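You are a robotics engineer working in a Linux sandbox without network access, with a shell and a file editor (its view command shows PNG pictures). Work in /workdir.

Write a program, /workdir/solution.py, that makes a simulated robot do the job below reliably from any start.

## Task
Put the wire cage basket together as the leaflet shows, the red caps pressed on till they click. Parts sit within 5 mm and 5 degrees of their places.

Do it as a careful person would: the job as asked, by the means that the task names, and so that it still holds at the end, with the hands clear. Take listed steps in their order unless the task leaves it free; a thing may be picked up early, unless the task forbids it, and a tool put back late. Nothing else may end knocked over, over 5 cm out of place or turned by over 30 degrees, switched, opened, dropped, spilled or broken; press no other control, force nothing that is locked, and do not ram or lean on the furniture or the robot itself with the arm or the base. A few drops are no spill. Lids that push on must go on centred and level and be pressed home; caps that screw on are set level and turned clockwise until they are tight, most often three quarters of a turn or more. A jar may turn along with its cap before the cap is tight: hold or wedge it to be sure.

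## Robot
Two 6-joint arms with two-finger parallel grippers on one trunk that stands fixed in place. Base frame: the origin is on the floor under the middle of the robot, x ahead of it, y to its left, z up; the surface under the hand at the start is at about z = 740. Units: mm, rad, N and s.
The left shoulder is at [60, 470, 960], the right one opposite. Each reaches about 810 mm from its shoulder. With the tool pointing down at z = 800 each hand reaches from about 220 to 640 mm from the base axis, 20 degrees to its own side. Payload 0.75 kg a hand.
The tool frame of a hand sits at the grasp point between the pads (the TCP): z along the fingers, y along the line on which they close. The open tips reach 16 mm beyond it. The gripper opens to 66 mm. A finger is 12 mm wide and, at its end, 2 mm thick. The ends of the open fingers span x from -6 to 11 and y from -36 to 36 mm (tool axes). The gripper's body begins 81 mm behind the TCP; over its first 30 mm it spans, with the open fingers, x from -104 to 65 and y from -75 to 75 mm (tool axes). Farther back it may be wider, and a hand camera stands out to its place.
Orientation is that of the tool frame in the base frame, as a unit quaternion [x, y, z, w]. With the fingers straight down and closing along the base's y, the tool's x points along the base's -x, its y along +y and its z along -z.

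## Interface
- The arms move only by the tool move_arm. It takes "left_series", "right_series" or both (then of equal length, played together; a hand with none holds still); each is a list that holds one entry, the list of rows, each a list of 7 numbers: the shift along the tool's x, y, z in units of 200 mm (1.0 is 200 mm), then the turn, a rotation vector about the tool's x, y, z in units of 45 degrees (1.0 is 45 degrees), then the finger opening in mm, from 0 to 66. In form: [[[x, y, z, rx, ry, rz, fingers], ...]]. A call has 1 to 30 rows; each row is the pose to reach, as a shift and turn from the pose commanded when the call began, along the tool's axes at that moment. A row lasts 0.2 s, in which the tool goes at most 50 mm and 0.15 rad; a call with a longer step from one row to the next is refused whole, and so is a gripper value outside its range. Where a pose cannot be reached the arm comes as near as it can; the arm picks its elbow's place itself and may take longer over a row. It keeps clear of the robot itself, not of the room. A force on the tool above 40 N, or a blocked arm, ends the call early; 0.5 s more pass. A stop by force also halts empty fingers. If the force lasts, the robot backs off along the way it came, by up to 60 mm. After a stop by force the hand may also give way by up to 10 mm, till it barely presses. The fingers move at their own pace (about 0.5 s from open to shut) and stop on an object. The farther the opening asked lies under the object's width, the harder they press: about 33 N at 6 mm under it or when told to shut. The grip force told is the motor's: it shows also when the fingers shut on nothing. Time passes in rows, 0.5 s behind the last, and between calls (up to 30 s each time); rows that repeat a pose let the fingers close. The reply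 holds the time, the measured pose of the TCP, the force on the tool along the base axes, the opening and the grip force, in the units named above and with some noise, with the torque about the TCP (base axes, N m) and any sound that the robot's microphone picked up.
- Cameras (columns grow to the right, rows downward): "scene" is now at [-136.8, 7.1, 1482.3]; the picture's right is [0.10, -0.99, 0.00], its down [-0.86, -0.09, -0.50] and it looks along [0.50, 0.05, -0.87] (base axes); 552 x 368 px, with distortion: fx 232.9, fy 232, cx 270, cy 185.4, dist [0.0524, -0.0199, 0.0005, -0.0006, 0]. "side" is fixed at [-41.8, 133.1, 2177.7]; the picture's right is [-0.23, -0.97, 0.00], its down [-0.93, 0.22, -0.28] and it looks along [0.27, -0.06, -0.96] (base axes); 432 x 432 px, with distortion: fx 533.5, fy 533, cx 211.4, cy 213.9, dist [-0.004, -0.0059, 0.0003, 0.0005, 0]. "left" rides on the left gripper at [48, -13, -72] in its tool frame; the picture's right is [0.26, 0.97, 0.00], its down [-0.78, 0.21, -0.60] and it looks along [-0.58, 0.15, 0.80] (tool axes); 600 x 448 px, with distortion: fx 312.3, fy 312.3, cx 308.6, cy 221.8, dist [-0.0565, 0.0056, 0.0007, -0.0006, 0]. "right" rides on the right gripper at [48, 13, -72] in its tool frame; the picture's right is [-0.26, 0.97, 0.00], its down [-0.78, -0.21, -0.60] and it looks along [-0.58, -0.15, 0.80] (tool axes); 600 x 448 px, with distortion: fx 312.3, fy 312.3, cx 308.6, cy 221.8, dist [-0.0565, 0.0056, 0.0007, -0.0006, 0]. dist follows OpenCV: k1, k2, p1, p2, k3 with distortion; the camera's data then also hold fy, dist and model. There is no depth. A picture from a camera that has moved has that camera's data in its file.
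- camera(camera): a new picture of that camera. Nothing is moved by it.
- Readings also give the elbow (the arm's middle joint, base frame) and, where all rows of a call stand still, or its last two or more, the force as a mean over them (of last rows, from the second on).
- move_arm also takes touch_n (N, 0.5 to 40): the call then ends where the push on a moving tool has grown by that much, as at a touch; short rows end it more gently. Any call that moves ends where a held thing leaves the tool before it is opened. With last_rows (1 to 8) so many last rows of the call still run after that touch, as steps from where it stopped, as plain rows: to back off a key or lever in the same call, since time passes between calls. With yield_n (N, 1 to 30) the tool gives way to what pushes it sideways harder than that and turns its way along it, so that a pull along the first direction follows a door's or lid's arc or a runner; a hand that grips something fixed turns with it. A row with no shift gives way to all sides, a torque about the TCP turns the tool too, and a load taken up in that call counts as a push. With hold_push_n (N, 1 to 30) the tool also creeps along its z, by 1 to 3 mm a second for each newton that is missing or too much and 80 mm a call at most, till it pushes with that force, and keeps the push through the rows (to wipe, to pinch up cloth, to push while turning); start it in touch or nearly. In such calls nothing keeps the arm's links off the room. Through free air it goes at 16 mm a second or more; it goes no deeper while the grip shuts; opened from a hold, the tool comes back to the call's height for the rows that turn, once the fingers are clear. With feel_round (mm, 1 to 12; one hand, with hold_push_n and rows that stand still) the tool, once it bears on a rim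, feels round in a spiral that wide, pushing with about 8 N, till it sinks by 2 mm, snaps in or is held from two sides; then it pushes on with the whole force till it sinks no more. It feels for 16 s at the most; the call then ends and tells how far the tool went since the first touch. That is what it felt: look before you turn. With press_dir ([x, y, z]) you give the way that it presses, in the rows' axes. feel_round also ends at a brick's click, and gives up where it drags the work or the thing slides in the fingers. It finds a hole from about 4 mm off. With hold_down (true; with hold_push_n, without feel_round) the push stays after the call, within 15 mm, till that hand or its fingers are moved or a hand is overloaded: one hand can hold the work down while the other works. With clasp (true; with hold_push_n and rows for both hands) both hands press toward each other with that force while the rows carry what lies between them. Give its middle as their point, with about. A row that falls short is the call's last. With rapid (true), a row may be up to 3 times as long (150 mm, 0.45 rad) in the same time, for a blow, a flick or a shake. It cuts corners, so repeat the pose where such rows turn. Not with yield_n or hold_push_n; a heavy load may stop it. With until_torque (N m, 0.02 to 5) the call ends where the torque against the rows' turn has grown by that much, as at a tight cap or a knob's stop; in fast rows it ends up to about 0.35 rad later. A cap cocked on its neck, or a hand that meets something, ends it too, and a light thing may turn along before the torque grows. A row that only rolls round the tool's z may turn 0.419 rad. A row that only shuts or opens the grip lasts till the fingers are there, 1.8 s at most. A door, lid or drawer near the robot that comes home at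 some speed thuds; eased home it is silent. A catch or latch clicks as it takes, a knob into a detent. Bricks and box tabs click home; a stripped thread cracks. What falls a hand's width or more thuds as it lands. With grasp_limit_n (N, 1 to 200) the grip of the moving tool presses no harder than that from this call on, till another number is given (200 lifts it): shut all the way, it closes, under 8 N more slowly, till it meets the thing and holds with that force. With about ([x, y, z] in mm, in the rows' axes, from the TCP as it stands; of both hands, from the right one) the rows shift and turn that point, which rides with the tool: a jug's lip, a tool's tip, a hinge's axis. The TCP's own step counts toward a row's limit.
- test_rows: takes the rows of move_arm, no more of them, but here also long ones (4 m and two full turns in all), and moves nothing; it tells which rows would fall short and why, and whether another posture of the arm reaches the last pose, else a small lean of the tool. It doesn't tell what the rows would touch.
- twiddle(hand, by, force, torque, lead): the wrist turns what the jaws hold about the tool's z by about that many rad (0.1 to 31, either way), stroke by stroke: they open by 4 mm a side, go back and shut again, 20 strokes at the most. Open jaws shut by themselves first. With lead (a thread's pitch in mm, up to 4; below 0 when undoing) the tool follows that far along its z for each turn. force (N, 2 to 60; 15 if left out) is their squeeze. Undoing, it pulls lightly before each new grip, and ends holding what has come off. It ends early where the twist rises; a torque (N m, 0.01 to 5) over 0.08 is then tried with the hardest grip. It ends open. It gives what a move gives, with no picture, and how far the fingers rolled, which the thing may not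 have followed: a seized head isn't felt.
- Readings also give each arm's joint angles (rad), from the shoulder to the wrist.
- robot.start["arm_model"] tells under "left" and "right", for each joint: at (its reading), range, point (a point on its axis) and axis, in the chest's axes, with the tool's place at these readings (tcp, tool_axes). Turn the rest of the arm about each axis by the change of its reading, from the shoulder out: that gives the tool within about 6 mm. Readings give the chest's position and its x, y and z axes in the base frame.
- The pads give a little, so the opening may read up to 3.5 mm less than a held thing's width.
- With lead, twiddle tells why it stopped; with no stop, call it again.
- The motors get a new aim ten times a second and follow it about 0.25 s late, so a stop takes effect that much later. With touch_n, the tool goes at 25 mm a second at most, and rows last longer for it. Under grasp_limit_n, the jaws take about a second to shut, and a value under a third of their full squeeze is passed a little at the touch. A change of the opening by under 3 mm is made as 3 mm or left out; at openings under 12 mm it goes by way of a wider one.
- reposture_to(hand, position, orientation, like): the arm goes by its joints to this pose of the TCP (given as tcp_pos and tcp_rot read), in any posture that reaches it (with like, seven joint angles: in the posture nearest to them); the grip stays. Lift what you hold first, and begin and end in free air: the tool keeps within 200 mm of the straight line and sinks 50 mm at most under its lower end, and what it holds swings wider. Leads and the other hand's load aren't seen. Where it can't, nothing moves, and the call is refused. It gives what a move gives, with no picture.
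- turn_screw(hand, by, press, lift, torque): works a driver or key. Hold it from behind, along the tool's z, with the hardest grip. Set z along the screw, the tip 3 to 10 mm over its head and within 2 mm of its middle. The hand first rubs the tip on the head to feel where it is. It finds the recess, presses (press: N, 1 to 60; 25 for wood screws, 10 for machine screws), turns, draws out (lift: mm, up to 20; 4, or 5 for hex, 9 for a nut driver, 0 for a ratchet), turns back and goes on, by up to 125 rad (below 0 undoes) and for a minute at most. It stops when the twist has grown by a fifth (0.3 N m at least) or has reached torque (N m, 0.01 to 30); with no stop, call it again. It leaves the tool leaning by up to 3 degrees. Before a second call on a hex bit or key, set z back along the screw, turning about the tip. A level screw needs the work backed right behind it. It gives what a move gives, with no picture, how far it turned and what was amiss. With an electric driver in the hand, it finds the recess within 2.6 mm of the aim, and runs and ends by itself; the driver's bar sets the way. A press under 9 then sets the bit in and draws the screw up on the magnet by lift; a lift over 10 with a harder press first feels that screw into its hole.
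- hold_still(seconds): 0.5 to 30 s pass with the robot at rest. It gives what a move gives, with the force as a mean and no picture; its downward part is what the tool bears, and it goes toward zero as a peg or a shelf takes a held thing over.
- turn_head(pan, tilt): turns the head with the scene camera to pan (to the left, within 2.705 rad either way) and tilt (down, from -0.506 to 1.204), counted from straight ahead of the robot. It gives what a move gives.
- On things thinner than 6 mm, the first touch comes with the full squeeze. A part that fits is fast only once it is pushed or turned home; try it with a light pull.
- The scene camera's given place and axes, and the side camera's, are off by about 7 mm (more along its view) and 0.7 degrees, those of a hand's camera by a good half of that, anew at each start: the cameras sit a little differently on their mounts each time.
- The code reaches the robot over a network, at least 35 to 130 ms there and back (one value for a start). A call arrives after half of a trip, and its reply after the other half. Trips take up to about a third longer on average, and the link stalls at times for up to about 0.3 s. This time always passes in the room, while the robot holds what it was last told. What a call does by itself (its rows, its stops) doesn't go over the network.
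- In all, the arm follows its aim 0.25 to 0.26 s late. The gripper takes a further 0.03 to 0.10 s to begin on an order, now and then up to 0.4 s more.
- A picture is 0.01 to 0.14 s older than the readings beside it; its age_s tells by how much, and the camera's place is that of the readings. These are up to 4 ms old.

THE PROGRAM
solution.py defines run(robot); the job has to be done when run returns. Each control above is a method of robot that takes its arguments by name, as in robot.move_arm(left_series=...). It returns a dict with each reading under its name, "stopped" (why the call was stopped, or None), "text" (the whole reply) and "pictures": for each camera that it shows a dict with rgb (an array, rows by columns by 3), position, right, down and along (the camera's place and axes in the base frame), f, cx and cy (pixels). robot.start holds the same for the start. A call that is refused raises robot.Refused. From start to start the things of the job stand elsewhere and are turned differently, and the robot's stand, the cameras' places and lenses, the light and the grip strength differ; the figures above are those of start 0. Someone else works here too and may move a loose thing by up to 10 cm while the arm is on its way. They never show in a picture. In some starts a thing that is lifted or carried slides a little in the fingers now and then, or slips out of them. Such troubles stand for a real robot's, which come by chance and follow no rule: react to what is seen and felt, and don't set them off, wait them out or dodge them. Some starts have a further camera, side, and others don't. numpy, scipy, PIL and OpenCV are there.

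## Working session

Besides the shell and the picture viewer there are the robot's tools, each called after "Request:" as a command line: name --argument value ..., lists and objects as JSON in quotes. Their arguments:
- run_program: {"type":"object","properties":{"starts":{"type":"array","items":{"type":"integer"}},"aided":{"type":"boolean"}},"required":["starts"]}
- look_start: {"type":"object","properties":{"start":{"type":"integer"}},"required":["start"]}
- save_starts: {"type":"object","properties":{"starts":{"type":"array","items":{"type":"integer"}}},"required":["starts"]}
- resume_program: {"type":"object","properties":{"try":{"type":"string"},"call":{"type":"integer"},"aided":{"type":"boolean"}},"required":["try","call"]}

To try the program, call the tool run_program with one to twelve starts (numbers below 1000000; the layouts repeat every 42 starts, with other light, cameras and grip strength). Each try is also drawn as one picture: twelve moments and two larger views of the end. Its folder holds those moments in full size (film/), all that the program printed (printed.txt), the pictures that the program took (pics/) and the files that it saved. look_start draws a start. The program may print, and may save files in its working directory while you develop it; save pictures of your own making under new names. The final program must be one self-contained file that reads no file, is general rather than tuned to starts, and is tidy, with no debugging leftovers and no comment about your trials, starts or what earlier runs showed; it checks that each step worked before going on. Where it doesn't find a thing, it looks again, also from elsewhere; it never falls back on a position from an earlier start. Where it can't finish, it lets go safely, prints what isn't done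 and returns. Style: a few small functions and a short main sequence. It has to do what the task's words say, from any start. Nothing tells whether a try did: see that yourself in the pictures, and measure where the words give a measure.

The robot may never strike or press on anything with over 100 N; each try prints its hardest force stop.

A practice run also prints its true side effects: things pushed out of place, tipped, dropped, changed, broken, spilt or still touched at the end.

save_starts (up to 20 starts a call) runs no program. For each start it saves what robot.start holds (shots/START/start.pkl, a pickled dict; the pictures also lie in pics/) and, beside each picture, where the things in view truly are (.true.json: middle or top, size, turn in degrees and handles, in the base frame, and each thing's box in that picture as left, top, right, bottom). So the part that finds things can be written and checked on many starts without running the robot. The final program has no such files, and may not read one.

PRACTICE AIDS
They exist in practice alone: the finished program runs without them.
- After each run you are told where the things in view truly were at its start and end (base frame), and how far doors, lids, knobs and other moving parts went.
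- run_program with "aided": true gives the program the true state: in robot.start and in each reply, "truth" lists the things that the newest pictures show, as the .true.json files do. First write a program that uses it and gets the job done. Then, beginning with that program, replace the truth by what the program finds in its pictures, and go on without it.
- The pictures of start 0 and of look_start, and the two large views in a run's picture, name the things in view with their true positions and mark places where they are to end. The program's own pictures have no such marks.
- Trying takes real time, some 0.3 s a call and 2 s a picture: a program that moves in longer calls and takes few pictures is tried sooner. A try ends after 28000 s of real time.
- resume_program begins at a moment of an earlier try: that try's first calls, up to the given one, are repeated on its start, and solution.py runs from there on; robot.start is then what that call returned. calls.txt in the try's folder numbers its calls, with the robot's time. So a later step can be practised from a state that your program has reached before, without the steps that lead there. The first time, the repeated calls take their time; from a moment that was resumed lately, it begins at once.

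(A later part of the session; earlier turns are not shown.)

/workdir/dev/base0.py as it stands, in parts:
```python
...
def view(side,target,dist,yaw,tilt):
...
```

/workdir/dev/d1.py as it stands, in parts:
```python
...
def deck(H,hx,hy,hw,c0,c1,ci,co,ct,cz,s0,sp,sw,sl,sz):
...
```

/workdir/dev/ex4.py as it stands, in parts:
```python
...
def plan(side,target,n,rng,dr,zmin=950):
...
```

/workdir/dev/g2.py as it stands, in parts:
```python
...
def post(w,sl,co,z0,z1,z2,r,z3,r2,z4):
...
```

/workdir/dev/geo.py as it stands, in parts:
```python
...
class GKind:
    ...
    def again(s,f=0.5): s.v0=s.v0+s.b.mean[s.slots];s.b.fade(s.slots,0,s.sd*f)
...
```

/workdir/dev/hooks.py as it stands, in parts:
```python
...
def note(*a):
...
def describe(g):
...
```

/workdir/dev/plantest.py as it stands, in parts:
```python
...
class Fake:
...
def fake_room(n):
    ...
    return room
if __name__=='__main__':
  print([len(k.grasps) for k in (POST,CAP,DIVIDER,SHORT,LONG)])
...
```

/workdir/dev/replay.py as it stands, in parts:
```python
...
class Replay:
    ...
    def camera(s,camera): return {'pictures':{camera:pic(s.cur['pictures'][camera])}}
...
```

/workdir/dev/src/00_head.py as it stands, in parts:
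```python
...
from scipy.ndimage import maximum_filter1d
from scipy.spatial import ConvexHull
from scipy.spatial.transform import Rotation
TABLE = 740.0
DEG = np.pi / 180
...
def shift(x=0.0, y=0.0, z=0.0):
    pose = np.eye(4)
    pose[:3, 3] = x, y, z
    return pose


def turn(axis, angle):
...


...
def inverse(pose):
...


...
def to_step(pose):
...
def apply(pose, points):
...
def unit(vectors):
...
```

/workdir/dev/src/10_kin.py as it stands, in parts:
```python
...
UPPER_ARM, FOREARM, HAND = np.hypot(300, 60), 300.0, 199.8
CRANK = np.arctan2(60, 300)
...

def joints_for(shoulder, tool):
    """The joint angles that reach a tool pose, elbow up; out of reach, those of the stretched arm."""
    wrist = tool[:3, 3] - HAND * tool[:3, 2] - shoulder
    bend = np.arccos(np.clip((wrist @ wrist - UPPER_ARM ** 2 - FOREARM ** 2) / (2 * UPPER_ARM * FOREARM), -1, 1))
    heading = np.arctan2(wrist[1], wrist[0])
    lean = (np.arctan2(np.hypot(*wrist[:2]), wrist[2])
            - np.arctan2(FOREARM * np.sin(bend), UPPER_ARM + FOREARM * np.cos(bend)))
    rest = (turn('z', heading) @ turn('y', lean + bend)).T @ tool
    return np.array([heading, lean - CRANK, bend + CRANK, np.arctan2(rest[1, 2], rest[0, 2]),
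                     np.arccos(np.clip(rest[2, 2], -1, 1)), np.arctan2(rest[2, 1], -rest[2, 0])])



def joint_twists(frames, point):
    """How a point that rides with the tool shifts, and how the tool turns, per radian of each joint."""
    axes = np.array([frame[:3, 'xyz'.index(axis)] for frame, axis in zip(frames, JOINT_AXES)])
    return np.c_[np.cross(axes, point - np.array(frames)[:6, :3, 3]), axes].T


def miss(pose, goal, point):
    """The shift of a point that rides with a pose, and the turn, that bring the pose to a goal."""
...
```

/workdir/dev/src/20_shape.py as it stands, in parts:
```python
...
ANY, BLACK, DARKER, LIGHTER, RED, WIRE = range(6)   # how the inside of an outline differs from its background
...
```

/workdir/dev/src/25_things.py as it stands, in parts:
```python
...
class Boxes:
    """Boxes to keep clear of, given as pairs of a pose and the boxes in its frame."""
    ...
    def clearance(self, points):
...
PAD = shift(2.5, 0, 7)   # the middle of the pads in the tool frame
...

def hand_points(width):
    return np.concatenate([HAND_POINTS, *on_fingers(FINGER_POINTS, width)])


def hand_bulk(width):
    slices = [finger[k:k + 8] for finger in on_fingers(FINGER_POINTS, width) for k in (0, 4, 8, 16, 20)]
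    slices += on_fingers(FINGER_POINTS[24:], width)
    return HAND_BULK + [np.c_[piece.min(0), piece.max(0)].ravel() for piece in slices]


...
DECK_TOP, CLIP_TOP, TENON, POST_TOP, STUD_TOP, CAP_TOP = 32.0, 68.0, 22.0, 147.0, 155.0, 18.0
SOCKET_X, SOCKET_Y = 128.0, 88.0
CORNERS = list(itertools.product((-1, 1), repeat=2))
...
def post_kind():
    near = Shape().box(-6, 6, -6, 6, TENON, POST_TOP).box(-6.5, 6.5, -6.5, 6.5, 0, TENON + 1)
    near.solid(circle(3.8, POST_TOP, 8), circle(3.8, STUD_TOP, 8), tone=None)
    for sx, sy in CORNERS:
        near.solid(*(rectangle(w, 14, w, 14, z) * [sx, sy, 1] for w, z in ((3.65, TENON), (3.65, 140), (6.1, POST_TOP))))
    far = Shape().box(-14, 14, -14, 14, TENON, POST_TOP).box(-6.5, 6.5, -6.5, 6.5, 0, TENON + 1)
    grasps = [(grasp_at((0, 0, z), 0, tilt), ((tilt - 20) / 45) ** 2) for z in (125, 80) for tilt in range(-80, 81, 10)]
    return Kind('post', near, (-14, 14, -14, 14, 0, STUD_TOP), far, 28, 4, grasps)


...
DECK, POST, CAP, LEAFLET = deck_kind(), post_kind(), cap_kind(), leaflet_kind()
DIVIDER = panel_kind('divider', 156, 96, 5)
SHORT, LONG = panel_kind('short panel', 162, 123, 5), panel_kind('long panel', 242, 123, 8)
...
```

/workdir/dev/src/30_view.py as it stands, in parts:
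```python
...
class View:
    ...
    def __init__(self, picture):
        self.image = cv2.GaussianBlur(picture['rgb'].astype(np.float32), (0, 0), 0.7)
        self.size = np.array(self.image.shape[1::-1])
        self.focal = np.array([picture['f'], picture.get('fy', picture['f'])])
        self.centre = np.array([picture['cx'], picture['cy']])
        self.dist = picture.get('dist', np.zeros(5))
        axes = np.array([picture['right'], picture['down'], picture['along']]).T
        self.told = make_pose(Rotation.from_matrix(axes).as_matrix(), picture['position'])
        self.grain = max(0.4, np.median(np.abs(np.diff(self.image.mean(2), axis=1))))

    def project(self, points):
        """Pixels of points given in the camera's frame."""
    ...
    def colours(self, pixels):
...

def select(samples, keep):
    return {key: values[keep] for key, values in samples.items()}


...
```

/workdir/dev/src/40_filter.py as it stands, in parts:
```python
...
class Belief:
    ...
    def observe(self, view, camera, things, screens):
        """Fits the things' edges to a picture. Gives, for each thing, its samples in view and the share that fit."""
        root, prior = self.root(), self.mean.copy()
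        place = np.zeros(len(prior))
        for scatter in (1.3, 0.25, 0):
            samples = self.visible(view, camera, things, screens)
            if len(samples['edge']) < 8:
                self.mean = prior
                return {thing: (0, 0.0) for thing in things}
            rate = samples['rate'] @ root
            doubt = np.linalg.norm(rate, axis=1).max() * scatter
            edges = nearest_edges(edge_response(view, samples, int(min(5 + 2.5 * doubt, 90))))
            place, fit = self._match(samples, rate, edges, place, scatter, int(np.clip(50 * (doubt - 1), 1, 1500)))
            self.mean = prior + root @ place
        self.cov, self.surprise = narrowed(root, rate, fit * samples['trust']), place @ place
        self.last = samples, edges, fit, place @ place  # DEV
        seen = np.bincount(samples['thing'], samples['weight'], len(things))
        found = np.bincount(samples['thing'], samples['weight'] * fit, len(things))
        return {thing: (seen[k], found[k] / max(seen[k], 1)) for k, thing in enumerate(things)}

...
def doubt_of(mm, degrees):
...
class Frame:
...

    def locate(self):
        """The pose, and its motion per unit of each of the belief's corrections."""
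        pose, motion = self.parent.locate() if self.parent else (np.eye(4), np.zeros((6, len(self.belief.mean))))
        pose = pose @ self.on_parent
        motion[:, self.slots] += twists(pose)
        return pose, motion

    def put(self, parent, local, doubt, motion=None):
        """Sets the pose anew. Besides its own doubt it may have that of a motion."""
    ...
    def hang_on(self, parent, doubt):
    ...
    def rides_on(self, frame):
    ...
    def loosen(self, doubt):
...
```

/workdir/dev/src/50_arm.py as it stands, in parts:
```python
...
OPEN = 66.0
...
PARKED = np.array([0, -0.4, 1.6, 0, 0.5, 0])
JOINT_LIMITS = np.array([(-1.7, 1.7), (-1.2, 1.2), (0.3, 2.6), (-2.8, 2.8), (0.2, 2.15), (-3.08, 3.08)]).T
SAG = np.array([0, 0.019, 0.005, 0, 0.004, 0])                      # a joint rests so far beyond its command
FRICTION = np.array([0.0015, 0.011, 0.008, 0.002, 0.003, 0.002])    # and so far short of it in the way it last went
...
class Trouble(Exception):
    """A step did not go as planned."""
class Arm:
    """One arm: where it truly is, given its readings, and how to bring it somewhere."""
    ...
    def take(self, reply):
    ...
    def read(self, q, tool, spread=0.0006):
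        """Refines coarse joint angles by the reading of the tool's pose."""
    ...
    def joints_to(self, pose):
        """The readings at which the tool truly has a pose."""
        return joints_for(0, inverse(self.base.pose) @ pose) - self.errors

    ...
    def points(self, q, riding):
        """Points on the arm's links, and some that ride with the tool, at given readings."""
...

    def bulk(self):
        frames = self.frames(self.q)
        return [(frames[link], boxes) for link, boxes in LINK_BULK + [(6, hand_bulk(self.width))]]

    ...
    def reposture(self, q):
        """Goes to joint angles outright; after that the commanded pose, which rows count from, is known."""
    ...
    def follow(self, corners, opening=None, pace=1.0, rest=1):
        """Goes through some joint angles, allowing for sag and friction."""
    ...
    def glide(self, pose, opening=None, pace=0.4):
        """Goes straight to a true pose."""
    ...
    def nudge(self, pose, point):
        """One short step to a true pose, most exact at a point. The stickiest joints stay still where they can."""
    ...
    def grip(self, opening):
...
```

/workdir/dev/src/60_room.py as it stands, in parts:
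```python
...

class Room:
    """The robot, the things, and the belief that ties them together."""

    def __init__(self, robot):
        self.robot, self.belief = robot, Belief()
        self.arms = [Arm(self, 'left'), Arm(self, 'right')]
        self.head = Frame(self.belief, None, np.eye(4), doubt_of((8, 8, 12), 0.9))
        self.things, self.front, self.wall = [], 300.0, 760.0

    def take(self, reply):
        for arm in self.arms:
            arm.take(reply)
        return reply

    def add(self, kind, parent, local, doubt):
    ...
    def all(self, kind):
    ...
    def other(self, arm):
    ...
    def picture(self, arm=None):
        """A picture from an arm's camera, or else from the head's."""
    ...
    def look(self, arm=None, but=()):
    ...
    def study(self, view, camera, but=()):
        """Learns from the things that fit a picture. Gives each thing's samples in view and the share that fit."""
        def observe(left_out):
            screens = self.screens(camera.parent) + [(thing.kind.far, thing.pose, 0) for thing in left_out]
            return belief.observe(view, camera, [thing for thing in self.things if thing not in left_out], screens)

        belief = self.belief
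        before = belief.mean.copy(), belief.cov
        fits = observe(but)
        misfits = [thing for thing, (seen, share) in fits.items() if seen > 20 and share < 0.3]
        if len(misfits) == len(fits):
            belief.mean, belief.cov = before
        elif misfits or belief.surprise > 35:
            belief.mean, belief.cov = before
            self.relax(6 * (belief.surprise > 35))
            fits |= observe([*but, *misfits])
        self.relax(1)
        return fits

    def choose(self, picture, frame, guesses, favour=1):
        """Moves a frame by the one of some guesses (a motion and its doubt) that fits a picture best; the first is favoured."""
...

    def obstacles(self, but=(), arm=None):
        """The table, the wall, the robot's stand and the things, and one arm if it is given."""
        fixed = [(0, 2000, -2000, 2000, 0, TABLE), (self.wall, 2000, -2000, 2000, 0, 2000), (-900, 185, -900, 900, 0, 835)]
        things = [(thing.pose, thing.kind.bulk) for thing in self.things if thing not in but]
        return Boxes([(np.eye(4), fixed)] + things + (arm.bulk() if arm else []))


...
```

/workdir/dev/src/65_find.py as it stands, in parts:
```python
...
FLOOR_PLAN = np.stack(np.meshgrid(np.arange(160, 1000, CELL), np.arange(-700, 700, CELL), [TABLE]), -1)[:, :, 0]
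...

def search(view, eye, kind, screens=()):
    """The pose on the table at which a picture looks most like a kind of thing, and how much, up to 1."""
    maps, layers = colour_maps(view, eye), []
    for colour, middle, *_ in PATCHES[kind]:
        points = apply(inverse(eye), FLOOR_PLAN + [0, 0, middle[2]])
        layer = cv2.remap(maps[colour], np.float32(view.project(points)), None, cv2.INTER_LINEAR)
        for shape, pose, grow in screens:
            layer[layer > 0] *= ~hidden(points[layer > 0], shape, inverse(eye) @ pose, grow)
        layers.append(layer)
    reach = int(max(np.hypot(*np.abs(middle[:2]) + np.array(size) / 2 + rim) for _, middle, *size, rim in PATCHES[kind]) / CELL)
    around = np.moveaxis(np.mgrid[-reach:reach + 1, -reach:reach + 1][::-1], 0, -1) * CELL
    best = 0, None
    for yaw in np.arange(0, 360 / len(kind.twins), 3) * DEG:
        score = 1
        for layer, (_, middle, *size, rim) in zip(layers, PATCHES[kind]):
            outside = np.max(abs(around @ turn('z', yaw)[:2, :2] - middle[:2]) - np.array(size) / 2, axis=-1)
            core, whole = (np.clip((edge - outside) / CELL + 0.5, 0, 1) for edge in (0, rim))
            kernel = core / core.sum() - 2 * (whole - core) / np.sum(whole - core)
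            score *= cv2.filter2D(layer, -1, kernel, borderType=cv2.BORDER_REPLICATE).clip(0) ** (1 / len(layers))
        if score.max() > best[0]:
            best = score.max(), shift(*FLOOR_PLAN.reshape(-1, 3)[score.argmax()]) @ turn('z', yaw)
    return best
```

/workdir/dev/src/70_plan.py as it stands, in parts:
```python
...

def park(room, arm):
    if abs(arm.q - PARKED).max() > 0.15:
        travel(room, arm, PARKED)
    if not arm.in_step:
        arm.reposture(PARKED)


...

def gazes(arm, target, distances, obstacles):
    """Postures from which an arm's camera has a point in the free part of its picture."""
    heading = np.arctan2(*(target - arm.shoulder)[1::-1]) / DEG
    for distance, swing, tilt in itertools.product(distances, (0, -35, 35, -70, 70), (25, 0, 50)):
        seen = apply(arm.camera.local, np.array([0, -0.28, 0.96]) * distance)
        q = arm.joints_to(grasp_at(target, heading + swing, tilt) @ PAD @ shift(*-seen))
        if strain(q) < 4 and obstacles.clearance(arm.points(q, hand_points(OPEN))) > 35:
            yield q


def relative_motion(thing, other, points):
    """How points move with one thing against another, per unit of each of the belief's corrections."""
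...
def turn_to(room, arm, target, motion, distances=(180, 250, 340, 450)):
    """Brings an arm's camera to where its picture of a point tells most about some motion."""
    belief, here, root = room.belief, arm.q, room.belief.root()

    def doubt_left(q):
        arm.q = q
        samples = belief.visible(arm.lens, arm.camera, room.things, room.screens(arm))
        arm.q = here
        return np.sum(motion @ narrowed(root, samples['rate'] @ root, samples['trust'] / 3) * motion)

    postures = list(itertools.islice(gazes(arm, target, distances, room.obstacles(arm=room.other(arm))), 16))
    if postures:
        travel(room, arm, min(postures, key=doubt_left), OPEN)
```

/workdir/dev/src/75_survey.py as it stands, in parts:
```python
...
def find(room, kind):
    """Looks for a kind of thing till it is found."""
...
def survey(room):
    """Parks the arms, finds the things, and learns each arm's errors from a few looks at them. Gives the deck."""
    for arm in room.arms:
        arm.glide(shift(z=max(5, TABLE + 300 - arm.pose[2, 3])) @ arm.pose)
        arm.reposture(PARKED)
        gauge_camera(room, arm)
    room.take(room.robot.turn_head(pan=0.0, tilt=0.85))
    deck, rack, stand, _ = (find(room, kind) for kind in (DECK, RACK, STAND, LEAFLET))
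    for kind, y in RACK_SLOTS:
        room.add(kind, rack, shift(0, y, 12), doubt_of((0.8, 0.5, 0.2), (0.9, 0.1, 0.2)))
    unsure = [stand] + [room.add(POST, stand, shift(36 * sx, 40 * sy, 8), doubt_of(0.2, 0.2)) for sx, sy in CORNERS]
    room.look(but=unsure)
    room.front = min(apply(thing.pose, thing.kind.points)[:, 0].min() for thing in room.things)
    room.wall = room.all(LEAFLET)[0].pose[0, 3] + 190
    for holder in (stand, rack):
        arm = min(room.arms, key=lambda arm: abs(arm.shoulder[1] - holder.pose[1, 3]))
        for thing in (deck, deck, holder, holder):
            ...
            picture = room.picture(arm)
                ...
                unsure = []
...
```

View /tmp/m.png

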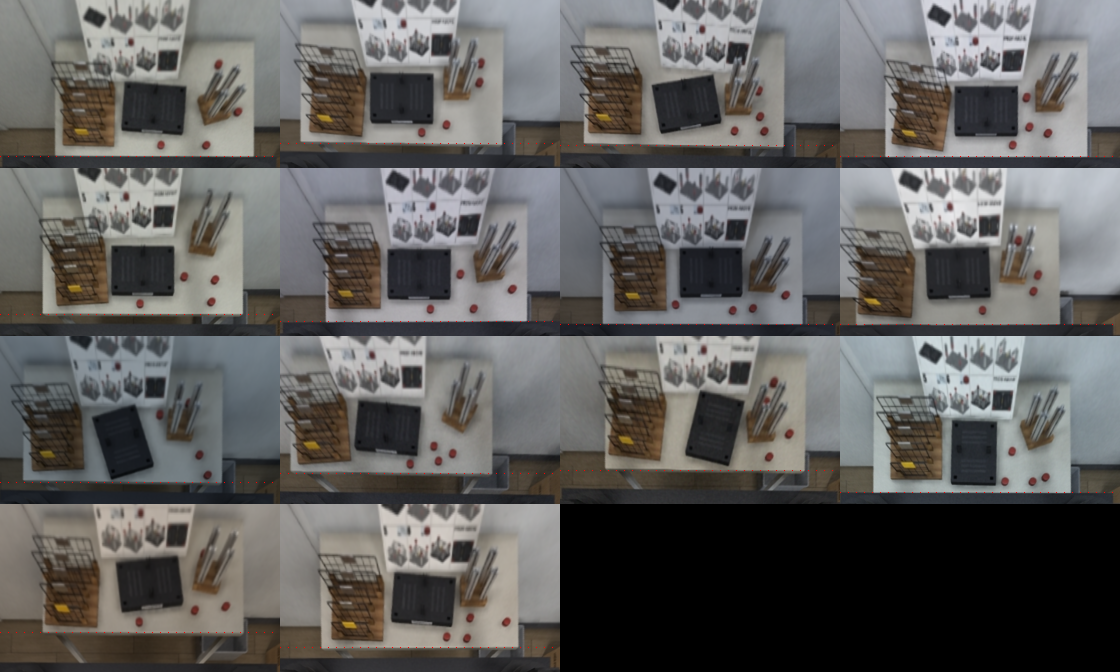

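```bash
cd /workdir/dev; mkdir -p old; cp -r src old/src_ctx3; python3 - <<'EOF'
import re
def sub(f,a,b,n=1):
    s=open('src/'+f).read();assert s.count(a)>=1,(f,a);open('src/'+f,'w').write(s.replace(a,b) if n==0 else s.replace(a,b,n))
sub('00_head.py','''    pose = np.eye(4)
    pose[i, i] = pose[j, j] = np.cos(angle)
    pose[j, i], pose[i, j] = np.sin(angle), -np.sin(angle)''','''    pose = np.eye(4) + np.zeros(np.shape(angle) + (1, 1))
    pose[..., i, i] = pose[..., j, j] = np.cos(angle)
    pose[..., j, i], pose[..., i, j] = np.sin(angle), -np.sin(angle)''')
s=open('src/10_kin.py').read()
a=s.index('def joints_for');b=s.index('def joint_twists')
s=s[:a]+'''def joints_for(tools):
    """The joint angles that reach tool poses from the shoulder, elbow up; out of reach, those of the stretched arm."""
    x, y, z = np.moveaxis(tools[..., :3, 3] - HAND * tools[..., :3, 2], -1, 0)
    bend = np.arccos(np.clip((x * x + y * y + z * z - UPPER_ARM ** 2 - FOREARM ** 2) / (2 * UPPER_ARM * FOREARM), -1, 1))
    heading = np.arctan2(y, x)
    lean = np.arctan2(np.hypot(x, y), z) - np.arctan2(FOREARM * np.sin(bend), UPPER_ARM + FOREARM * np.cos(bend))
    rest = np.moveaxis(turn('y', -lean - bend) @ turn('z', -heading) @ tools, (-2, -1), (0, 1))
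    return np.stack([heading, lean - CRANK, bend + CRANK, np.arctan2(rest[1, 2], rest[0, 2]),
                     np.arccos(np.clip(rest[2, 2], -1, 1)), np.arctan2(rest[2, 1], -rest[2, 0])], -1)


'''+s[b:]+'\n'
open('src/10_kin.py','w').write(s)
sub('25_things.py','''((tilt - 20) / 45) ** 2) for z in (125, 80) for tilt in range(-80, 81, 10)]''','''((tilt - 20) / 45) ** 2 + ((z - 85) / 30) ** 2)
              for z in (125, 100, 75) for tilt in range(-80, 81, 10)]''')
sub('30_view.py','''        self.grain =''','''        self.dark = 0.38 * np.percentile(self.image[::4, ::4], 85)
        self.grain =''')
sub('30_view.py','''def select(samples''','''def contrast_due(view, samples):
    """Which samples should show: wires are dark, and get lost against a dark background."""
    sides = samples['pixel'][:, None] + (samples['half_width'][:, None, None] + 3) * samples['normal'][:, None] * [[-1], [1]]
    return (samples['tone'] != WIRE) | (view.colours(sides).mean(2).min(1) > view.dark)


def select(samples''')
sub('40_filter.py','''samples['weight'], len(things))''','''samples['weight'] * np.maximum(fit, contrast_due(view, samples)), len(things))''')
sub('50_arm.py','joints_for(0, ','joints_for(')
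sub('50_arm.py','''    def bulk(self):
        frames = self.frames(self.q)''','''    def bulk(self, q=None):
        frames = self.frames(self.q if q is None else q)''')
sub('50_arm.py','''    def locate(self):''','''    def holds(self, kind):
        return max(kind.width - 5, 1) < self.width < kind.width + 3

    def locate(self):''')
sub('60_room.py','''[], 300.0, 760.0''','''[], 300.0, 760.0
        self.seated, self.snaps = {}, 0''')
sub('60_room.py','''            arm.take(reply)
''','''            arm.take(reply)
        self.snaps += 'snap' in reply['text'] or 'click' in reply['text']
''')
sub('60_room.py','''[thing for thing, (seen, share) in fits.items() if seen > 20 and share < 0.3]''','''[thing for thing in fits if is_misfit(*fits[thing])]''')
sub('60_room.py','''class Room:''','''def is_misfit(seen, share):
    return seen * (0.35 - share) > 5


class Room:''')
sub('60_room.py','''but=(), arm=None):
        """The table, the wall, the robot's stand and the things, and one arm if it is given."""''','''but=(), more=()):
        """The table, the wall, the robot's stand and the things."""''')
sub('60_room.py','''[(np.eye(4), fixed)] + things + (arm.bulk() if arm else []))''','''[(np.eye(4), fixed), *things, *more])''')
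sub('65_find.py','''def search(''','''def front_edge(view, eye):
    """How far ahead the table begins."""
    strip = FLOOR_PLAN[70:-70, :62]
    grey = view.colours(view.project(apply(inverse(eye), strip))).mean(2)
    return strip[0, np.median(np.gradient(grey, axis=1), axis=0).argmax(), 0]


def search(''')
sub('75_survey.py','''    room.look(but=unsure)
    room.front = min(apply(thing.pose, thing.kind.points)[:, 0].min() for thing in room.things)
''','''    view, head = room.picture()
    room.study(view, head, unsure)
''')
sub('75_survey.py','''        park(room, arm)
    return deck''','''        park(room, arm)
    room.front = front_edge(view, head.pose)
    return deck''')
EOF
cat > src/68_route.py <<'EOF'


# ---------------------------------------------------------------- routes

SWEEP = np.array([600, 600, 500, 240, 280, 140])   # about how far each joint moves the hand, mm a radian
RISE = np.array([0, -1, 0.3, 0, 0.4, 0])


def ways_out(arm, q):
    """Postures above and behind a given one."""
    tool = arm.frames(q)[-1]
    poses = [shift(z=up) @ tool @ shift(z=-back) for up, back in ((30, 0), (80, 0), (160, 0), (0, 50), (50, 50), (120, 110))]
    return [*arm.joints_to(np.array(poses)), *(q + np.outer((0.15, 0.35, 0.6), RISE))]


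def route_gauge(room, arm, opening):
    """A function that tells how clear a posture is: for the arm and its load, and for a load that slides or falls."""
    riding, load = hand_points(opening), arm.load
    obstacles = room.obstacles([load], room.other(arm).bulk())
    if not load:
        return lambda q: [obstacles.clearance(arm.points(q, riding)), 99]
    carried = apply(inverse(arm.grasp), load.kind.points)
    pits = [(np.eye(4), (-900, room.front + 10, -900, 900, 0, 2000))]
    pits += [(deck.pose, (-115, 115, -75, 75, 0, 900)) for deck in room.all(DECK) if load.kind is CAP]
    hazards, droop = room.obstacles([load], pits), min(60, 1.2 * np.hypot(*(arm.grasp @ PAD)[:2, 3]))
    return lambda q: [obstacles.clearance(arm.points(q, np.r_[riding, carried])),
                      hazards.clearance(apply(shift(z=-droop) @ arm.frames(q)[-1], carried))]


def plan_route(arm, goal, gauge):
    """The corners of a short and clear way to some joint angles; near its ends it may be tight."""
    ends = np.array([arm.q, goal])
    vias = [via for q in (*ends, ends.mean(0)) for via in ways_out(arm, q)] + [PARKED, PARKED + 0.3 * RISE]
    stops, clear = np.r_[ends, np.clip(vias, *JOINT_LIMITS)], np.array([gauge(q) for q in ends])
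    length = np.linalg.norm((stops[:, None] - stops) * SWEEP, axis=2)
    cost, lacks = length + 30, {}

    def lack_at(q):
        away = np.linalg.norm((ends - q) * SWEEP, axis=1, keepdims=True)
        return (np.minimum(28, np.min(clear + away / 5, axis=0)) - 3 - gauge(q)).clip(0)

    while True:
        following, path = dijkstra(cost, indices=1, return_predecessors=True)[1], [0]
        while path[-1] != 1:
            path.append(following[path[-1]])
        legs = list(zip(path[1:], path))
        if all(leg in lacks for leg in legs):
            break
        for leg in set(legs) - set(lacks):
            lacks[leg] = np.max([lack_at(q) for q in np.linspace(*stops[list(leg)], int(length[leg] / 20) + 2)], axis=0)
            cost[leg] += lacks[leg] ** 2 @ (10, 0) + lacks[leg] @ (20, 5)
    worst = np.max([lacks[leg] for leg in legs], axis=0)
    if worst[0] > 5: note('tight route', arm.side, worst, len(lacks))  # DEV
    if worst[0] > 20:
        raise Trouble(f'no free way for the {arm.side} arm')
    return stops[path[1:]]


def travel(room, arm, goal, opening=None):
    """Goes to some joint angles, over or round whatever is in the way."""
    route = plan_route(arm, goal, route_gauge(room, arm, max(arm.width, opening or 0)))
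    arm.follow(route, opening, 0.8 if arm.load else 1.0, rest=2)


def park(room, arm):
    if abs(arm.q - PARKED).max() > 0.15:
        travel(room, arm, PARKED)
EOF
python3 - <<'EOF'
s=open('/workdir/dev/src/70_plan.py').read()
tail=s[s.index('def gazes'):].replace('room.obstacles(arm=room.other(arm))','room.obstacles(more=room.other(arm).bulk())')
open('/workdir/dev/src/70_plan.py','w').write('''

# ---------------------------------------------------------------- planning grasps and views

STAND_OFF = 55.0
ATTITUDES = np.array([turn('z', yaw * DEG) @ turn('y', pitch * DEG) @ turn('x', roll * DEG) for yaw in range(0, 360, 20)
                      for pitch in range(-150, 181, 30) for roll in range(-90, 91, 30)])


def strain(q):
    """The cost of a posture: none well inside the joints' ranges, endless at their ends."""
    room = np.minimum(q - JOINT_LIMITS[0], JOINT_LIMITS[1] - q) - [0, 0.05, 0.2, 0, 0.05, 0.1]
    return 5 * np.sum(np.where(room < 0, np.inf, np.maximum(1 - room / [0.1, 0.15, 0.5, 0.3, 0.2, 0.2], 0) ** 2), axis=-1)


def crowding(clearance, enough=12.0):
    return np.inf if clearance < 1.5 else 4 * max(1 - clearance / enough, 0) ** 2


def opening_for(kind):
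    return min(kind.width + 20, OPEN)


def cheapest(costs, surcharge):
    """The least cost and its index, given lower bounds and a function that works out the rest for an index."""
    best = np.inf, None
    for index in np.argsort(costs)[:200]:
        if costs[index] < best[0] - 0.1:
            best = min(best, (costs[index] + surcharge(index), index), key=lambda entry: entry[0])
    return best


def rate_grasp(arm, kind, grasp, pose, lift, obstacles):
    """The cost of holding a part at a pose and a lift above it, and the twin of that pose that is best for it."""
    def crowded(k):
        stages = (near[k], opening_for(kind)), ((near[k] + back[k]) / 2, opening_for(kind)), (back[k], OPEN)
        return crowding(min(obstacles.clearance(arm.points(q, hand_points(width))) for q, width in stages))

    tools = pose @ kind.twins @ grasp
    above, near, back = arm.joints_to(np.array([shift(z=lift) @ tools, tools, tools @ shift(z=-STAND_OFF)]))
    cost, index = cheapest(np.max([strain(above), strain(near), strain(back) / 2], axis=0), crowded)
    return cost, None if index is None else kind.twins[index]


def rate_grasps(room, part, pose, lift, among=None):
    """For each arm and grasp number with which a part can be held at a pose: the cost and the grasp."""
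    obstacles, found = room.obstacles([part]), {}
    for arm, number in among or itertools.product(room.arms, range(len(part.kind.grasps))):
        grasp, price = part.kind.grasps[number]
        cost, twin = rate_grasp(arm, part.kind, grasp, pose, lift, obstacles)
        if twin is not None:
            found[arm, number] = cost + price, twin @ grasp
    return found


def meeting_pose(room, part, holds):
    """A pose in the air, low and well over the table if it can be, at which both arms reach their grasps on a part."""
    def crowded(k):
        clouds = [arm.points(q[k], hand_points(OPEN)) for arm, q in postures]
        apart = min(Boxes(postures[a][0].bulk(postures[a][1][k])[:2]).clearance(clouds[b]) for a, b in ((0, 2), (2, 0)))
        return crowding(min(apart, obstacles.clearance(np.r_[(*clouds, apply(poses[k], part.kind.points))])) - 20, 20)

    obstacles = room.obstacles([part])
    places = np.array([shift(room.front + x, y, TABLE + z) for x in (30, 90, 150) for y in (-70, 70) for z in (160, 220, 280, 340)])
    poses = (places[:, None] @ ATTITUDES @ shift(*-part.kind.middle)).reshape(-1, 4, 4)
    postures = [(arm, arm.joints_to(poses @ grasp @ shift(z=-back))) for arm, grasp in holds for back in (0, STAND_OFF)]
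    costs = sum(strain(q) / 2 + abs(q[:, 3]) / 10 for arm, q in postures) + 2 * (1 - poses[:, 2, 2]) + abs(poses[:, 2, 1])
    costs += np.repeat((places[:, 2, 3] - TABLE) / 150 + ((places[:, 0, 3] - room.front - 150) / 80) ** 2, len(ATTITUDES))
    index = cheapest(costs, crowded)[1]
    return None if index is None else poses[index]


def hands_apart(grasp, other):
    boxes = Boxes([(grasp, hand_bulk(40))])
    return min(boxes.clearance(apply(other @ shift(z=-back), hand_points(50))) for back in (0, STAND_OFF))


def plan_meeting(room, part, giver, held, grasp, gap):
    """The twin of a grasp with which the other arm can take a part over, and the part's pose for that; or None."""
    for twin in part.kind.twins:
        if hands_apart(held, twin @ grasp) > gap:
            pose = meeting_pose(room, part, [(giver, held), (room.other(giver), twin @ grasp)])
            if pose is not None:
                return twin @ grasp, pose


def plan_pick(room, parts, puts):
    """Which of some parts to pick up, and the arm and grasp for that, given the grasps that can put it in place."""
    picks = [(cost, part, *key, grasp) for part in parts for key, (cost, grasp) in rate_grasps(room, part, part.pose, 50).items()]
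    if not picks:
        raise Trouble(f'no {parts[0].kind.name} is within reach')
    plans = [(cost + 100, part, arm, grasp, None) for cost, part, arm, number, grasp in picks]
    for (cost, part, arm, number, grasp), (key, (more, last)) in itertools.product(picks, puts.items()):
        if key == (arm, number):
            plans.append((cost + more - part.kind.grasps[number][1], part, arm, grasp, None))
        elif key[0] is not arm and part.kind is not CAP:
            plans.append((cost + more + 5, part, arm, grasp, last))
    for rank, (cost, part, arm, grasp, last) in enumerate(sorted(plans, key=lambda plan: plan[0])):
        if last is None or rank < 600 and plan_meeting(room, part, arm, grasp, last, 15):
            note('plan', part.kind.name, cost, arm.side, describe(grasp), last is not None)  # DEV
            return part, arm, grasp


def plan_handover(room, giver, puts):
    """The grasp and the meeting pose for the other arm to take a load: best one with which it can place it,
    else one from which it can hand the load back."""
    taker, kind = room.other(giver), giver.load.kind
    lasts = [grasp for (arm, _), (_, grasp) in sorted(puts.items(), key=lambda put: put[1][0]) if arm is giver][:8]
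    order = sorted(range(len(kind.grasps)), key=lambda k: puts.get((taker, k), [50 + kind.grasps[k][1]])[0])
    for choosy, number in itertools.product((True, False), order):
        grasp = kind.grasps[number][0]
        useful = (taker, number) in puts or any(hands_apart(grasp, twin @ last) > 15 for last in lasts for twin in kind.twins)
        if useful == choosy and (plan := plan_meeting(room, giver.load, giver, giver.grasp, grasp, 9)):
            note('plan handover', taker.side, describe(plan[0]), (taker, number) in puts, plan[1][:3, 3], plan[1][2, :3])  # DEV
            return plan
    raise Trouble(f'the hands cannot pass the {kind.name} on')


def plan_relay(room, arm, puts):
    """A free spot on the table for an arm's load, at which it can be taken with one of some grasps, if any are given."""
    def surcharge(k):
        picks = rate_grasps(room, part, spots[k], 50, handy)
        return min((picks[key][0] + puts[key][0] for key in picks), default=np.inf)

    part, obstacles = arm.load, room.obstacles([arm.load])
    handy = sorted(puts, key=lambda key: puts[key][0])[:12]
    things = Boxes([(thing.pose, thing.kind.bulk) for thing in room.things if thing is not part])
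    spots = [shift(room.front + x, y, TABLE) for x in (35, 55, 90, 140, 200, 260) for y in range(-320, 321, 40)]
    spots = [spot for spot in spots if things.clearance(apply(spot, part.kind.points)) > 12]
    rated = [rate_grasp(arm, part.kind, arm.grasp, spot, 30, obstacles) for spot in spots]
    costs = [cost + (spot[0, 3] < room.front + 50) for (cost, _), spot in zip(rated, spots)]
    cost, index = cheapest(costs, surcharge if puts else lambda k: 0)
    if index is None:
        raise Trouble(f'no free spot on the table for the {part.kind.name}')
    note('plan relay', cost, spots[index][:3, 3])  # DEV
    return spots[index] @ rated[index][1]


'''+tail)
s=open('/workdir/dev/src/00_head.py').read()
open('/workdir/dev/src/00_head.py','w').write(s.replace('from scipy.spatial import','from scipy.sparse.csgraph import dijkstra\nfrom scipy.spatial import'))
s=open('/workdir/dev/src/25_things.py').read()
s=s.replace('def hand_points','@functools.lru_cache(32)\ndef hand_points').replace('def hand_bulk','@functools.lru_cache(32)\ndef hand_bulk')
open('/workdir/dev/src/25_things.py','w').write(s)
EOF
python3 -V; cat > sub.py <<'EOF'
def sub(f,a,b):
    f='/workdir/dev/'+('src/' if f[0].isdigit() else '')+f
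    s=open(f).read();assert s.count(a)==1,(f,a,s.count(a));open(f,'w').write(s.replace(a,b))
def swap(f,a,z,b):
    "replace from a up to (not including) z; z=None: to the end"
    f='/workdir/dev/'+('src/' if f[0].isdigit() else '')+f
    s=open(f).read();i=s.index(a);j=s.index(z,i+1) if z else len(s);open(f,'w').write(s[:i]+b+s[j:])
EOF
```

```text
Python 3.13.15
```

```bash
cd /workdir/dev; cat > src/80_skills.py <<'EOF'


# ---------------------------------------------------------------- handling the parts

class Seat:
    """A part's place on a base, which it enters from a depth above."""

    def __init__(self, kind, base, local, depth):
        self.kind, self.base, self.local, self.depth = kind, base, local, depth

    @property
    def pose(self):
        return self.base.pose @ self.local

    def offset(self, part):
        """The shift and turn of a part from the seat."""
        steps = [to_step(inverse(self.pose) @ part.pose @ twin) for twin in self.kind.twins]
        return min(steps, key=lambda step: np.linalg.norm(step[3:])) * [1, 1, 1, 1, 1, self.kind is not CAP]


def sight(room, picture, *things):
    """Makes sure of some things by a picture, allowing that they may have been pushed along the table."""
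    for frame in room.things:
        if not frame.parent and any(thing.rides_on(frame) for thing in things):
            room.choose(picture, frame, [(np.eye(4), scale * doubt_of((1, 1, 0), (0, 0, 0.6))) for scale in (0.3, 7)])
    fits = room.study(*picture)
    for thing in things:
        if is_misfit(*fits[thing]):
            raise Trouble(f'the {thing.kind.name} is not where it should be')


def slips(pads):
    """Guesses at how a load may have slid and swung between the pads."""
    down = -unit(pads.pose[2, :3] * [1, 0, 1])
    return [(np.eye(4), doubt_of(0, 0))] + [(shift(*down * mm) @ turn('y', angle * DEG), doubt_of((5, 0.1, 5), (1.5, 5, 1)))
                                            for mm in (3, 22) for angle in range(-70, 71, 14)]


def inspect(room, arm, against):
    """Has the other hand's camera make sure how a load is held, and where it is against some frame."""
    part, other, grasp = arm.load, room.other(arm), arm.grasp
    feet = apply(part.pose, [(x, 0, 0) for x in part.kind.bulk[0, 0] * (part.kind is not CAP)])
    arm.pads.loosen(doubt_of((2, 0.1, 2), (0.7, 1.5, 0.4)))
    turn_to(room, other, part.pose[:3, 3], relative_motion(part, against, feet)[[0, 1, 3, 4]])
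    check_hold(arm)
    picture = room.picture(other)
    room.choose(picture, arm.pads, slips(arm.pads))
    sight(room, picture, *{part, against} & {*room.things})
    if abs(apply(grasp @ inverse(arm.grasp), part.kind.points) - part.kind.points).max() > 12:
        raise Trouble(f'the {part.kind.name} has slid in the fingers')


def settle(arm, goal, point, mm=1.0):
    """Nudges the tool till a point that rides with it is in place."""
    for _ in range(6):
        place = apply(arm.pose, point)
        if np.all(abs(miss(arm.pose, goal, place)) < doubt_of((mm, mm, 2), (1, 1, 0.5))):
            break
        arm.nudge(goal, place)


def check_hold(arm):
    if not arm.holds(arm.load.kind):
        raise Trouble(f'the {arm.load.kind.name} has slipped out of the {arm.side} hand')


def carry(room, arm, pose):
    travel(room, arm, arm.joints_to(pose @ arm.grasp))
    check_hold(arm)


def take_hold(room, arm, part, grasp):
    """Brings the fingers round a part, looking on the way, and shuts them."""
    planned = part.pose @ grasp
    travel(room, arm, arm.joints_to(planned @ shift(z=-STAND_OFF)), OPEN)
    for back in (30, 0):
        sight(room, room.picture(arm), part)
        if np.any(abs(to_step(inverse(planned) @ part.pose @ grasp)) > doubt_of(12, 8)):
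            raise Trouble(f'the {part.kind.name} has moved')
        arm.glide(part.pose @ grasp @ shift(z=-back), opening_for(part.kind))
    settle(arm, part.pose @ grasp, PAD[:3, 3])
    arm.grip(0)
    note('gripped', arm.width, true_of(part))  # DEV
    if not arm.holds(part.kind):
        let_go(arm, part.kind)
        raise Trouble(f'the {arm.side} hand missed the {part.kind.name}')
    held = inverse(arm.pose) @ part.pose
    arm.pads.put(arm, PAD, doubt_of((1, 0.5, 1), (1.5, 2, 1.5)))
    part.put(arm.pads, inverse(PAD) @ shift(y=-(held @ grasp @ PAD)[1, 3]) @ held, doubt_of(0.1, 0.05))
    arm.load = part


def let_go(arm, kind):
    """Opens the fingers and draws them back."""
    arm.load = None
    arm.grip(opening_for(kind))
    arm.glide(arm.pose @ shift(z=-STAND_OFF))


def pick_up(room, parts, puts):
    """Takes one of some parts and draws it straight up out of its holder. Gives the arm that has it."""
    part, arm, grasp = plan_pick(room, parts, puts)
    park(room, room.other(arm))
    in_holder = part.parent is not None
    take_hold(room, arm, part, grasp)
    rest = arm.pose
    for z in (8, 18, 28) * in_holder:
        arm.nudge(shift(z=z) @ rest, part.pose[:3, 3])
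    arm.glide(shift(z=50) @ rest)
    check_hold(arm)
    room.look(arm)
    return arm


def lower(arm, pose, height, step):
    """Lowers the load in short steps to a height over a pose. Tells whether it got there."""
    stalls = 0
    while stalls < 3:
        before = arm.load.pose[2, 3] - pose[2, 3]
        if before < height + 2:
            return True
        arm.nudge(pose @ shift(z=max(height, before - step)) @ arm.grasp, arm.load.pose[:3, 3])
        note('  lower', to_step(inverse(pose) @ arm.load.pose) / doubt_of(1, 1), (arm.q - arm.aim) * 1000)  # DEV
        stalls = (stalls + 1) * (before - arm.load.pose[2, 3] + pose[2, 3] < 1.5)
    return False


def set_down(room, arm, spot):
    carry(room, arm, shift(z=25) @ spot)
    lower(arm, spot, 6, 12) and lower(arm, spot, -1, 4)
    check_hold(arm)
    arm.load.put(None, spot, doubt_of((2.5, 2.5, 0.2), 0.05))
    let_go(arm, arm.load.kind)


def pass_on(room, giver, puts):
    """Gets a new grasp on a load: a cap by way of the table, any other part from hand to hand."""
    part, taker = giver.load, room.other(giver)
    park(room, taker)
    if part.kind is CAP:
        set_down(room, giver, plan_relay(room, giver, puts))
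        return pick_up(room, [part], puts)
    grasp, meeting = plan_handover(room, giver, puts)
    carry(room, giver, meeting)
    inspect(room, giver, taker)
    take_hold(room, taker, part, grasp)
    let_go(giver, part.kind)
    park(room, giver)
    return taker


def line_up(room, arm, seat, twin):
    """Brings a load to just over its seat, watched by the other hand's camera."""
    carry(room, arm, seat.pose @ twin @ shift(z=seat.depth + 22))
    inspect(room, arm, seat.base)
    room.look(arm)
    for height in (8, 4):
        settle(arm, seat.pose @ twin @ shift(z=seat.depth + height) @ arm.grasp, inverse(arm.grasp)[:3, 3], height / 5)
        room.look(room.other(arm))
    note('hover', seat.offset(arm.load) / doubt_of(1, 1), true_of(arm.load))  # DEV


def lead_in(room, arm, seat, twin):
    """Lowers a load into its seat, wiggling it where it sticks. If it does not go in, it is drawn out again."""
    part = arm.load
    for height, step in ((max(seat.depth - 12, 0), 5), (0, 15)):
        if not lower(arm, seat.pose @ twin, height, step):
            note('wiggle', seat.offset(part) / doubt_of(1, 1), true_of(part))  # DEV
            arm.press(arm.q, 3, part.pose[:3, 3], sway=3)
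            if not lower(arm, seat.pose @ twin, height, step):
                break
    check_hold(arm)
    arm.pads.loosen(doubt_of((1, 0.1, 1), (0.7, 1, 0.4)))
    fits = room.look(room.other(arm))
    note('entered', seat.offset(part) / doubt_of(1, 1), true_of(part))  # DEV
    if is_misfit(*fits[part]) or np.any(abs(seat.offset(part)) > doubt_of((6, 6, seat.depth * 0.6), 8)):
        arm.glide(shift(z=seat.depth + 20 - seat.offset(part)[2]) @ arm.pose, pace=0.2)
        raise Trouble(f'the {part.kind.name} did not go in')


def press_home(room, arm, snaps):
    """Presses a load down: a cap harder and harder till it clicks, any other part lightly."""
    q, point = arm.q, arm.load.pose[:3, 3]
    for force in (3, 8, 12, 16, 20, 24, 28) if arm.load.kind is CAP else (3,):
        if room.snaps == snaps:
            arm.press(q, force, point)
            note('  press', force, true_of(arm.load))  # DEV
    arm.press(arm.q, 0, point)


def insert(room, arm, seat, twin):
    """Puts a load in its seat, lets go, and looks whether it sits right."""
    part, other, snaps = arm.load, room.other(arm), room.snaps
    line_up(room, arm, seat, twin)
    lead_in(room, arm, seat, twin)
    press_home(room, arm, snaps)
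    heights = np.arange(0, max(seat.offset(part)[2], 0) + 3, 6)
    part.put(seat.base, seat.local @ twin, doubt_of(0, 0))
    let_go(arm, part.kind)
    picture = room.picture(other)
    room.choose(picture, part, [(shift(z=z), doubt_of((0.6, 0.6, 2), 2 if z else 0.7)) for z in heights])
    room.study(*picture)
    note('placed', seat.offset(part) / doubt_of(1, 1), true_of(part))  # DEV
    if np.any(abs(seat.offset(part)) > doubt_of(4, 4)) or part.kind is CAP and room.snaps == snaps:
        raise Trouble(f'the {part.kind.name} is not home')
    room.seated[seat] = part
    park(room, other)
    park(room, arm)
EOF
cat > src/90_main.py <<'EOF'


# ---------------------------------------------------------------- the job

TRIES = 10


def regroup(room):
    """After a trouble: notes what the hands still hold, takes the empty ones away, and looks what has moved."""
    room.take(room.robot.hold_still(seconds=0.5))
    for arm in room.arms:
        if arm.load and not arm.holds(arm.load.kind):
            note('DROP', arm.load.kind.name, arm.load.pose[:3, 3], true_of(arm.load))  # DEV
            arm.load.hang_on(None, doubt_of(0, 0))
            room.things.remove(arm.load)
            room.lost, arm.load = arm.load, None
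    for arm in room.belief.random.permutation(room.arms):
        if not arm.load:
            park(room, arm)
        if not arm.in_step:
            arm.reposture(arm.aim)
    room.look()


def loose_parts(room, kind):
    """The parts of a kind that are still to be placed; one that is out of its holder comes first."""
    if room.lost:
        find_lost(room)
    parts = [part for part in room.all(kind) if part not in room.seated.values()]
    if kind is CAP:
        room.things = [thing for thing in room.things if thing.parent or thing not in parts]
        return [cap for cap in parts if cap.parent] or [find(room, CAP) for _ in range(4 - len(room.all(CAP)))]
    return [part for part in parts if not part.parent or part.parent.kind is DECK] or parts


def place(room, seat):
    """Fetches a part, changes hands if need be, and puts it in a seat."""
    arm = next((arm for arm in room.arms if arm.load), None)
    parts = [arm.load] if arm else loose_parts(room, seat.kind)
    puts = rate_grasps(room, parts[0], seat.pose, seat.depth + 14)
    arm = arm or pick_up(room, parts, puts)
    for _ in range(4):
        twin = rate_grasp(arm, seat.kind, arm.grasp, seat.pose, seat.depth + 8, room.obstacles([arm.load]))[1]
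        if twin is not None:
            return insert(room, arm, seat, twin)
        arm = pass_on(room, arm, puts)
    raise Trouble(f'no hand can bring the {seat.kind.name} to its place')


def fill(room, seat):
    """Gets a part into a seat, trying again after any trouble."""
    for attempt in range(TRIES):
        try:
            regroup(room)
            if seat not in room.seated:
                place(room, seat)
            return
        except (Trouble, room.robot.Refused) as trouble:
            note('TROUBLE', trouble)  # DEV
            reason = trouble
    raise Trouble(reason)


def frame_seats(deck):
    """The seats of posts, divider, short panels and long panels, in the leaflet's order; of each, far ones first."""
    across = turn('z', np.pi / 2)
    steps = ([Seat(POST, deck, shift(sx * SOCKET_X, sy * SOCKET_Y, DECK_TOP - TENON), TENON) for sx, sy in CORNERS],
             [Seat(DIVIDER, deck, shift(z=DECK_TOP) @ across, CLIP_TOP - DECK_TOP)],
             [Seat(SHORT, deck, shift(side * SOCKET_X, 0, DECK_TOP) @ across, POST_TOP - TENON) for side in (-1, 1)],
             [Seat(LONG, deck, shift(0, side * SOCKET_Y, DECK_TOP), POST_TOP - TENON) for side in (-1, 1)])
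    return [seat for step in steps for seat in sorted(step, key=lambda seat: -seat.pose[0, 3])]


def cap_seats(posts):
    return [Seat(CAP, post, shift(z=POST_TOP), STUD_TOP - POST_TOP) for post in sorted(posts, key=lambda post: -post.pose[1, 3])]


def run(robot):
    room = Room(robot)
    for seat in frame_seats(survey(room)):
        fill(room, seat)
    for seat in cap_seats(room.all(POST)):
        fill(room, seat)
    note('DONE')  # DEV
EOF
python3 - <<'EOF'
from sub import *
sub('60_room.py','self.seated, self.snaps = {}, 0','self.seated, self.snaps, self.lost = {}, 0, None')
EOF
cat > dry.py <<'EOF'
"""dry run of all planning: python3 dry.py [-v] layouts"""
exec(open('/workdir/dev/plantest.py').read().split("if __name__")[0])
V='-v' in sys.argv;L=[]
def describe(g):
    p=(g@PAD)[:3,3];return f"{p[0]:.0f},{p[2]:.0f}/{np.arccos(-g[2,2].clip(-1,1))/DEG:.0f}"
def true_of(t): return ''
def note(*a):
    if V and a[0][0]!=' ' and a[0] not in('hover','entered','placed','gripped'): print(*a)
    if a[0]=='plan': L.append(f" {a[1][0]}{a[2]:.0f}{'w' if abs(int(a[4].split(',')[0]))>20 else '^' if ',125' in a[4] else ''}")
    if a[0]=='plan handover': L.append('H')
    if a[0]=='plan relay': L.append('R')
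    if a[0]=='tight route': L.append(f'(t{a[2][0]:.0f})')
    if a[0]=='TROUBLE': L.append(f'[{a[1]}]');raise KeyError
def send(s,aims,opening=None):
    s.opening=float(s.opening if opening is None else opening);s.aim=aims[-1];s.q=s.q+np.sign(d:=s.aim+SAG-s.q)*(abs(d)-FRICTION).clip(0);s.width=s.opening or KIND.width;s.room.rows+=len(aims)+3
Arm.send=send;Arm.reposture=lambda *a:None
def press(s,*a,**k): s.room.snaps+=1
Arm.press=press
Room.picture=lambda s,a=None:(None,None);Room.study=lambda s,*a:{t:(99,1) for t in s.things};Room.choose=lambda *a:None;Room.take=lambda *a:None
Fake.hold_still=lambda *a,**k:None;Fake.Refused=OSError
def turn_to(room,arm,target,motion,distances=(180,250,340,450)):
    P=list(itertools.islice(gazes(arm,target,distances,room.obstacles(more=room.other(arm).bulk())),3))
    if len(P)<3: L.append(f'(g{len(P)})')
    if P: travel(room,arm,P[0],OPEN)
def loose_parts(room,kind): return [p for p in room.all(kind) if p not in room.seated.values()]
def setup(n):
    room=fake_room(n);deck=room.all(DECK)[0];room.rows=0;z=doubt_of(.1,.1)
    room.front=min([deck.pose[0,3]-185]+[c.pose[0,3]-50 for c in room.all(CAP)])
    while len(room.all(CAP))<4: room.add(CAP,None,shift(room.front+50,deck.pose[1,3]-200-60*len(room.all(CAP)),TABLE),z)
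    for a in room.arms: a.aim=PARKED-SAG
    return room,deck
if __name__=='__main__':
 for n in [int(x) for x in sys.argv[1:] if x!='-v']:
    t=time.time();L.clear()
    try:
        room,deck=setup(n)
        for seat in frame_seats(deck): KIND=seat.kind;fill(room,seat)
        for seat in cap_seats(room.all(POST)): KIND=CAP;fill(room,seat)
    except (KeyError,IndexError) as e: L.append(repr(e))
    print(n,''.join(L),f'| {room.rows/5:.0f}s cpu{time.time()-t:.0f}',flush=True)
EOF
export OMP_NUM_THREADS=1 OPENBLAS_NUM_THREADS=1; timeout 500 python3 dry.py -v 7
```

```text
plan post 100.19662616319127 right 0,75/20 False
tight route right [6.7 0. ] 104
TROUBLE the hands cannot pass the post on
7  p100(t7)[the hands cannot pass the post on]KeyError() | 15s cpu1
```

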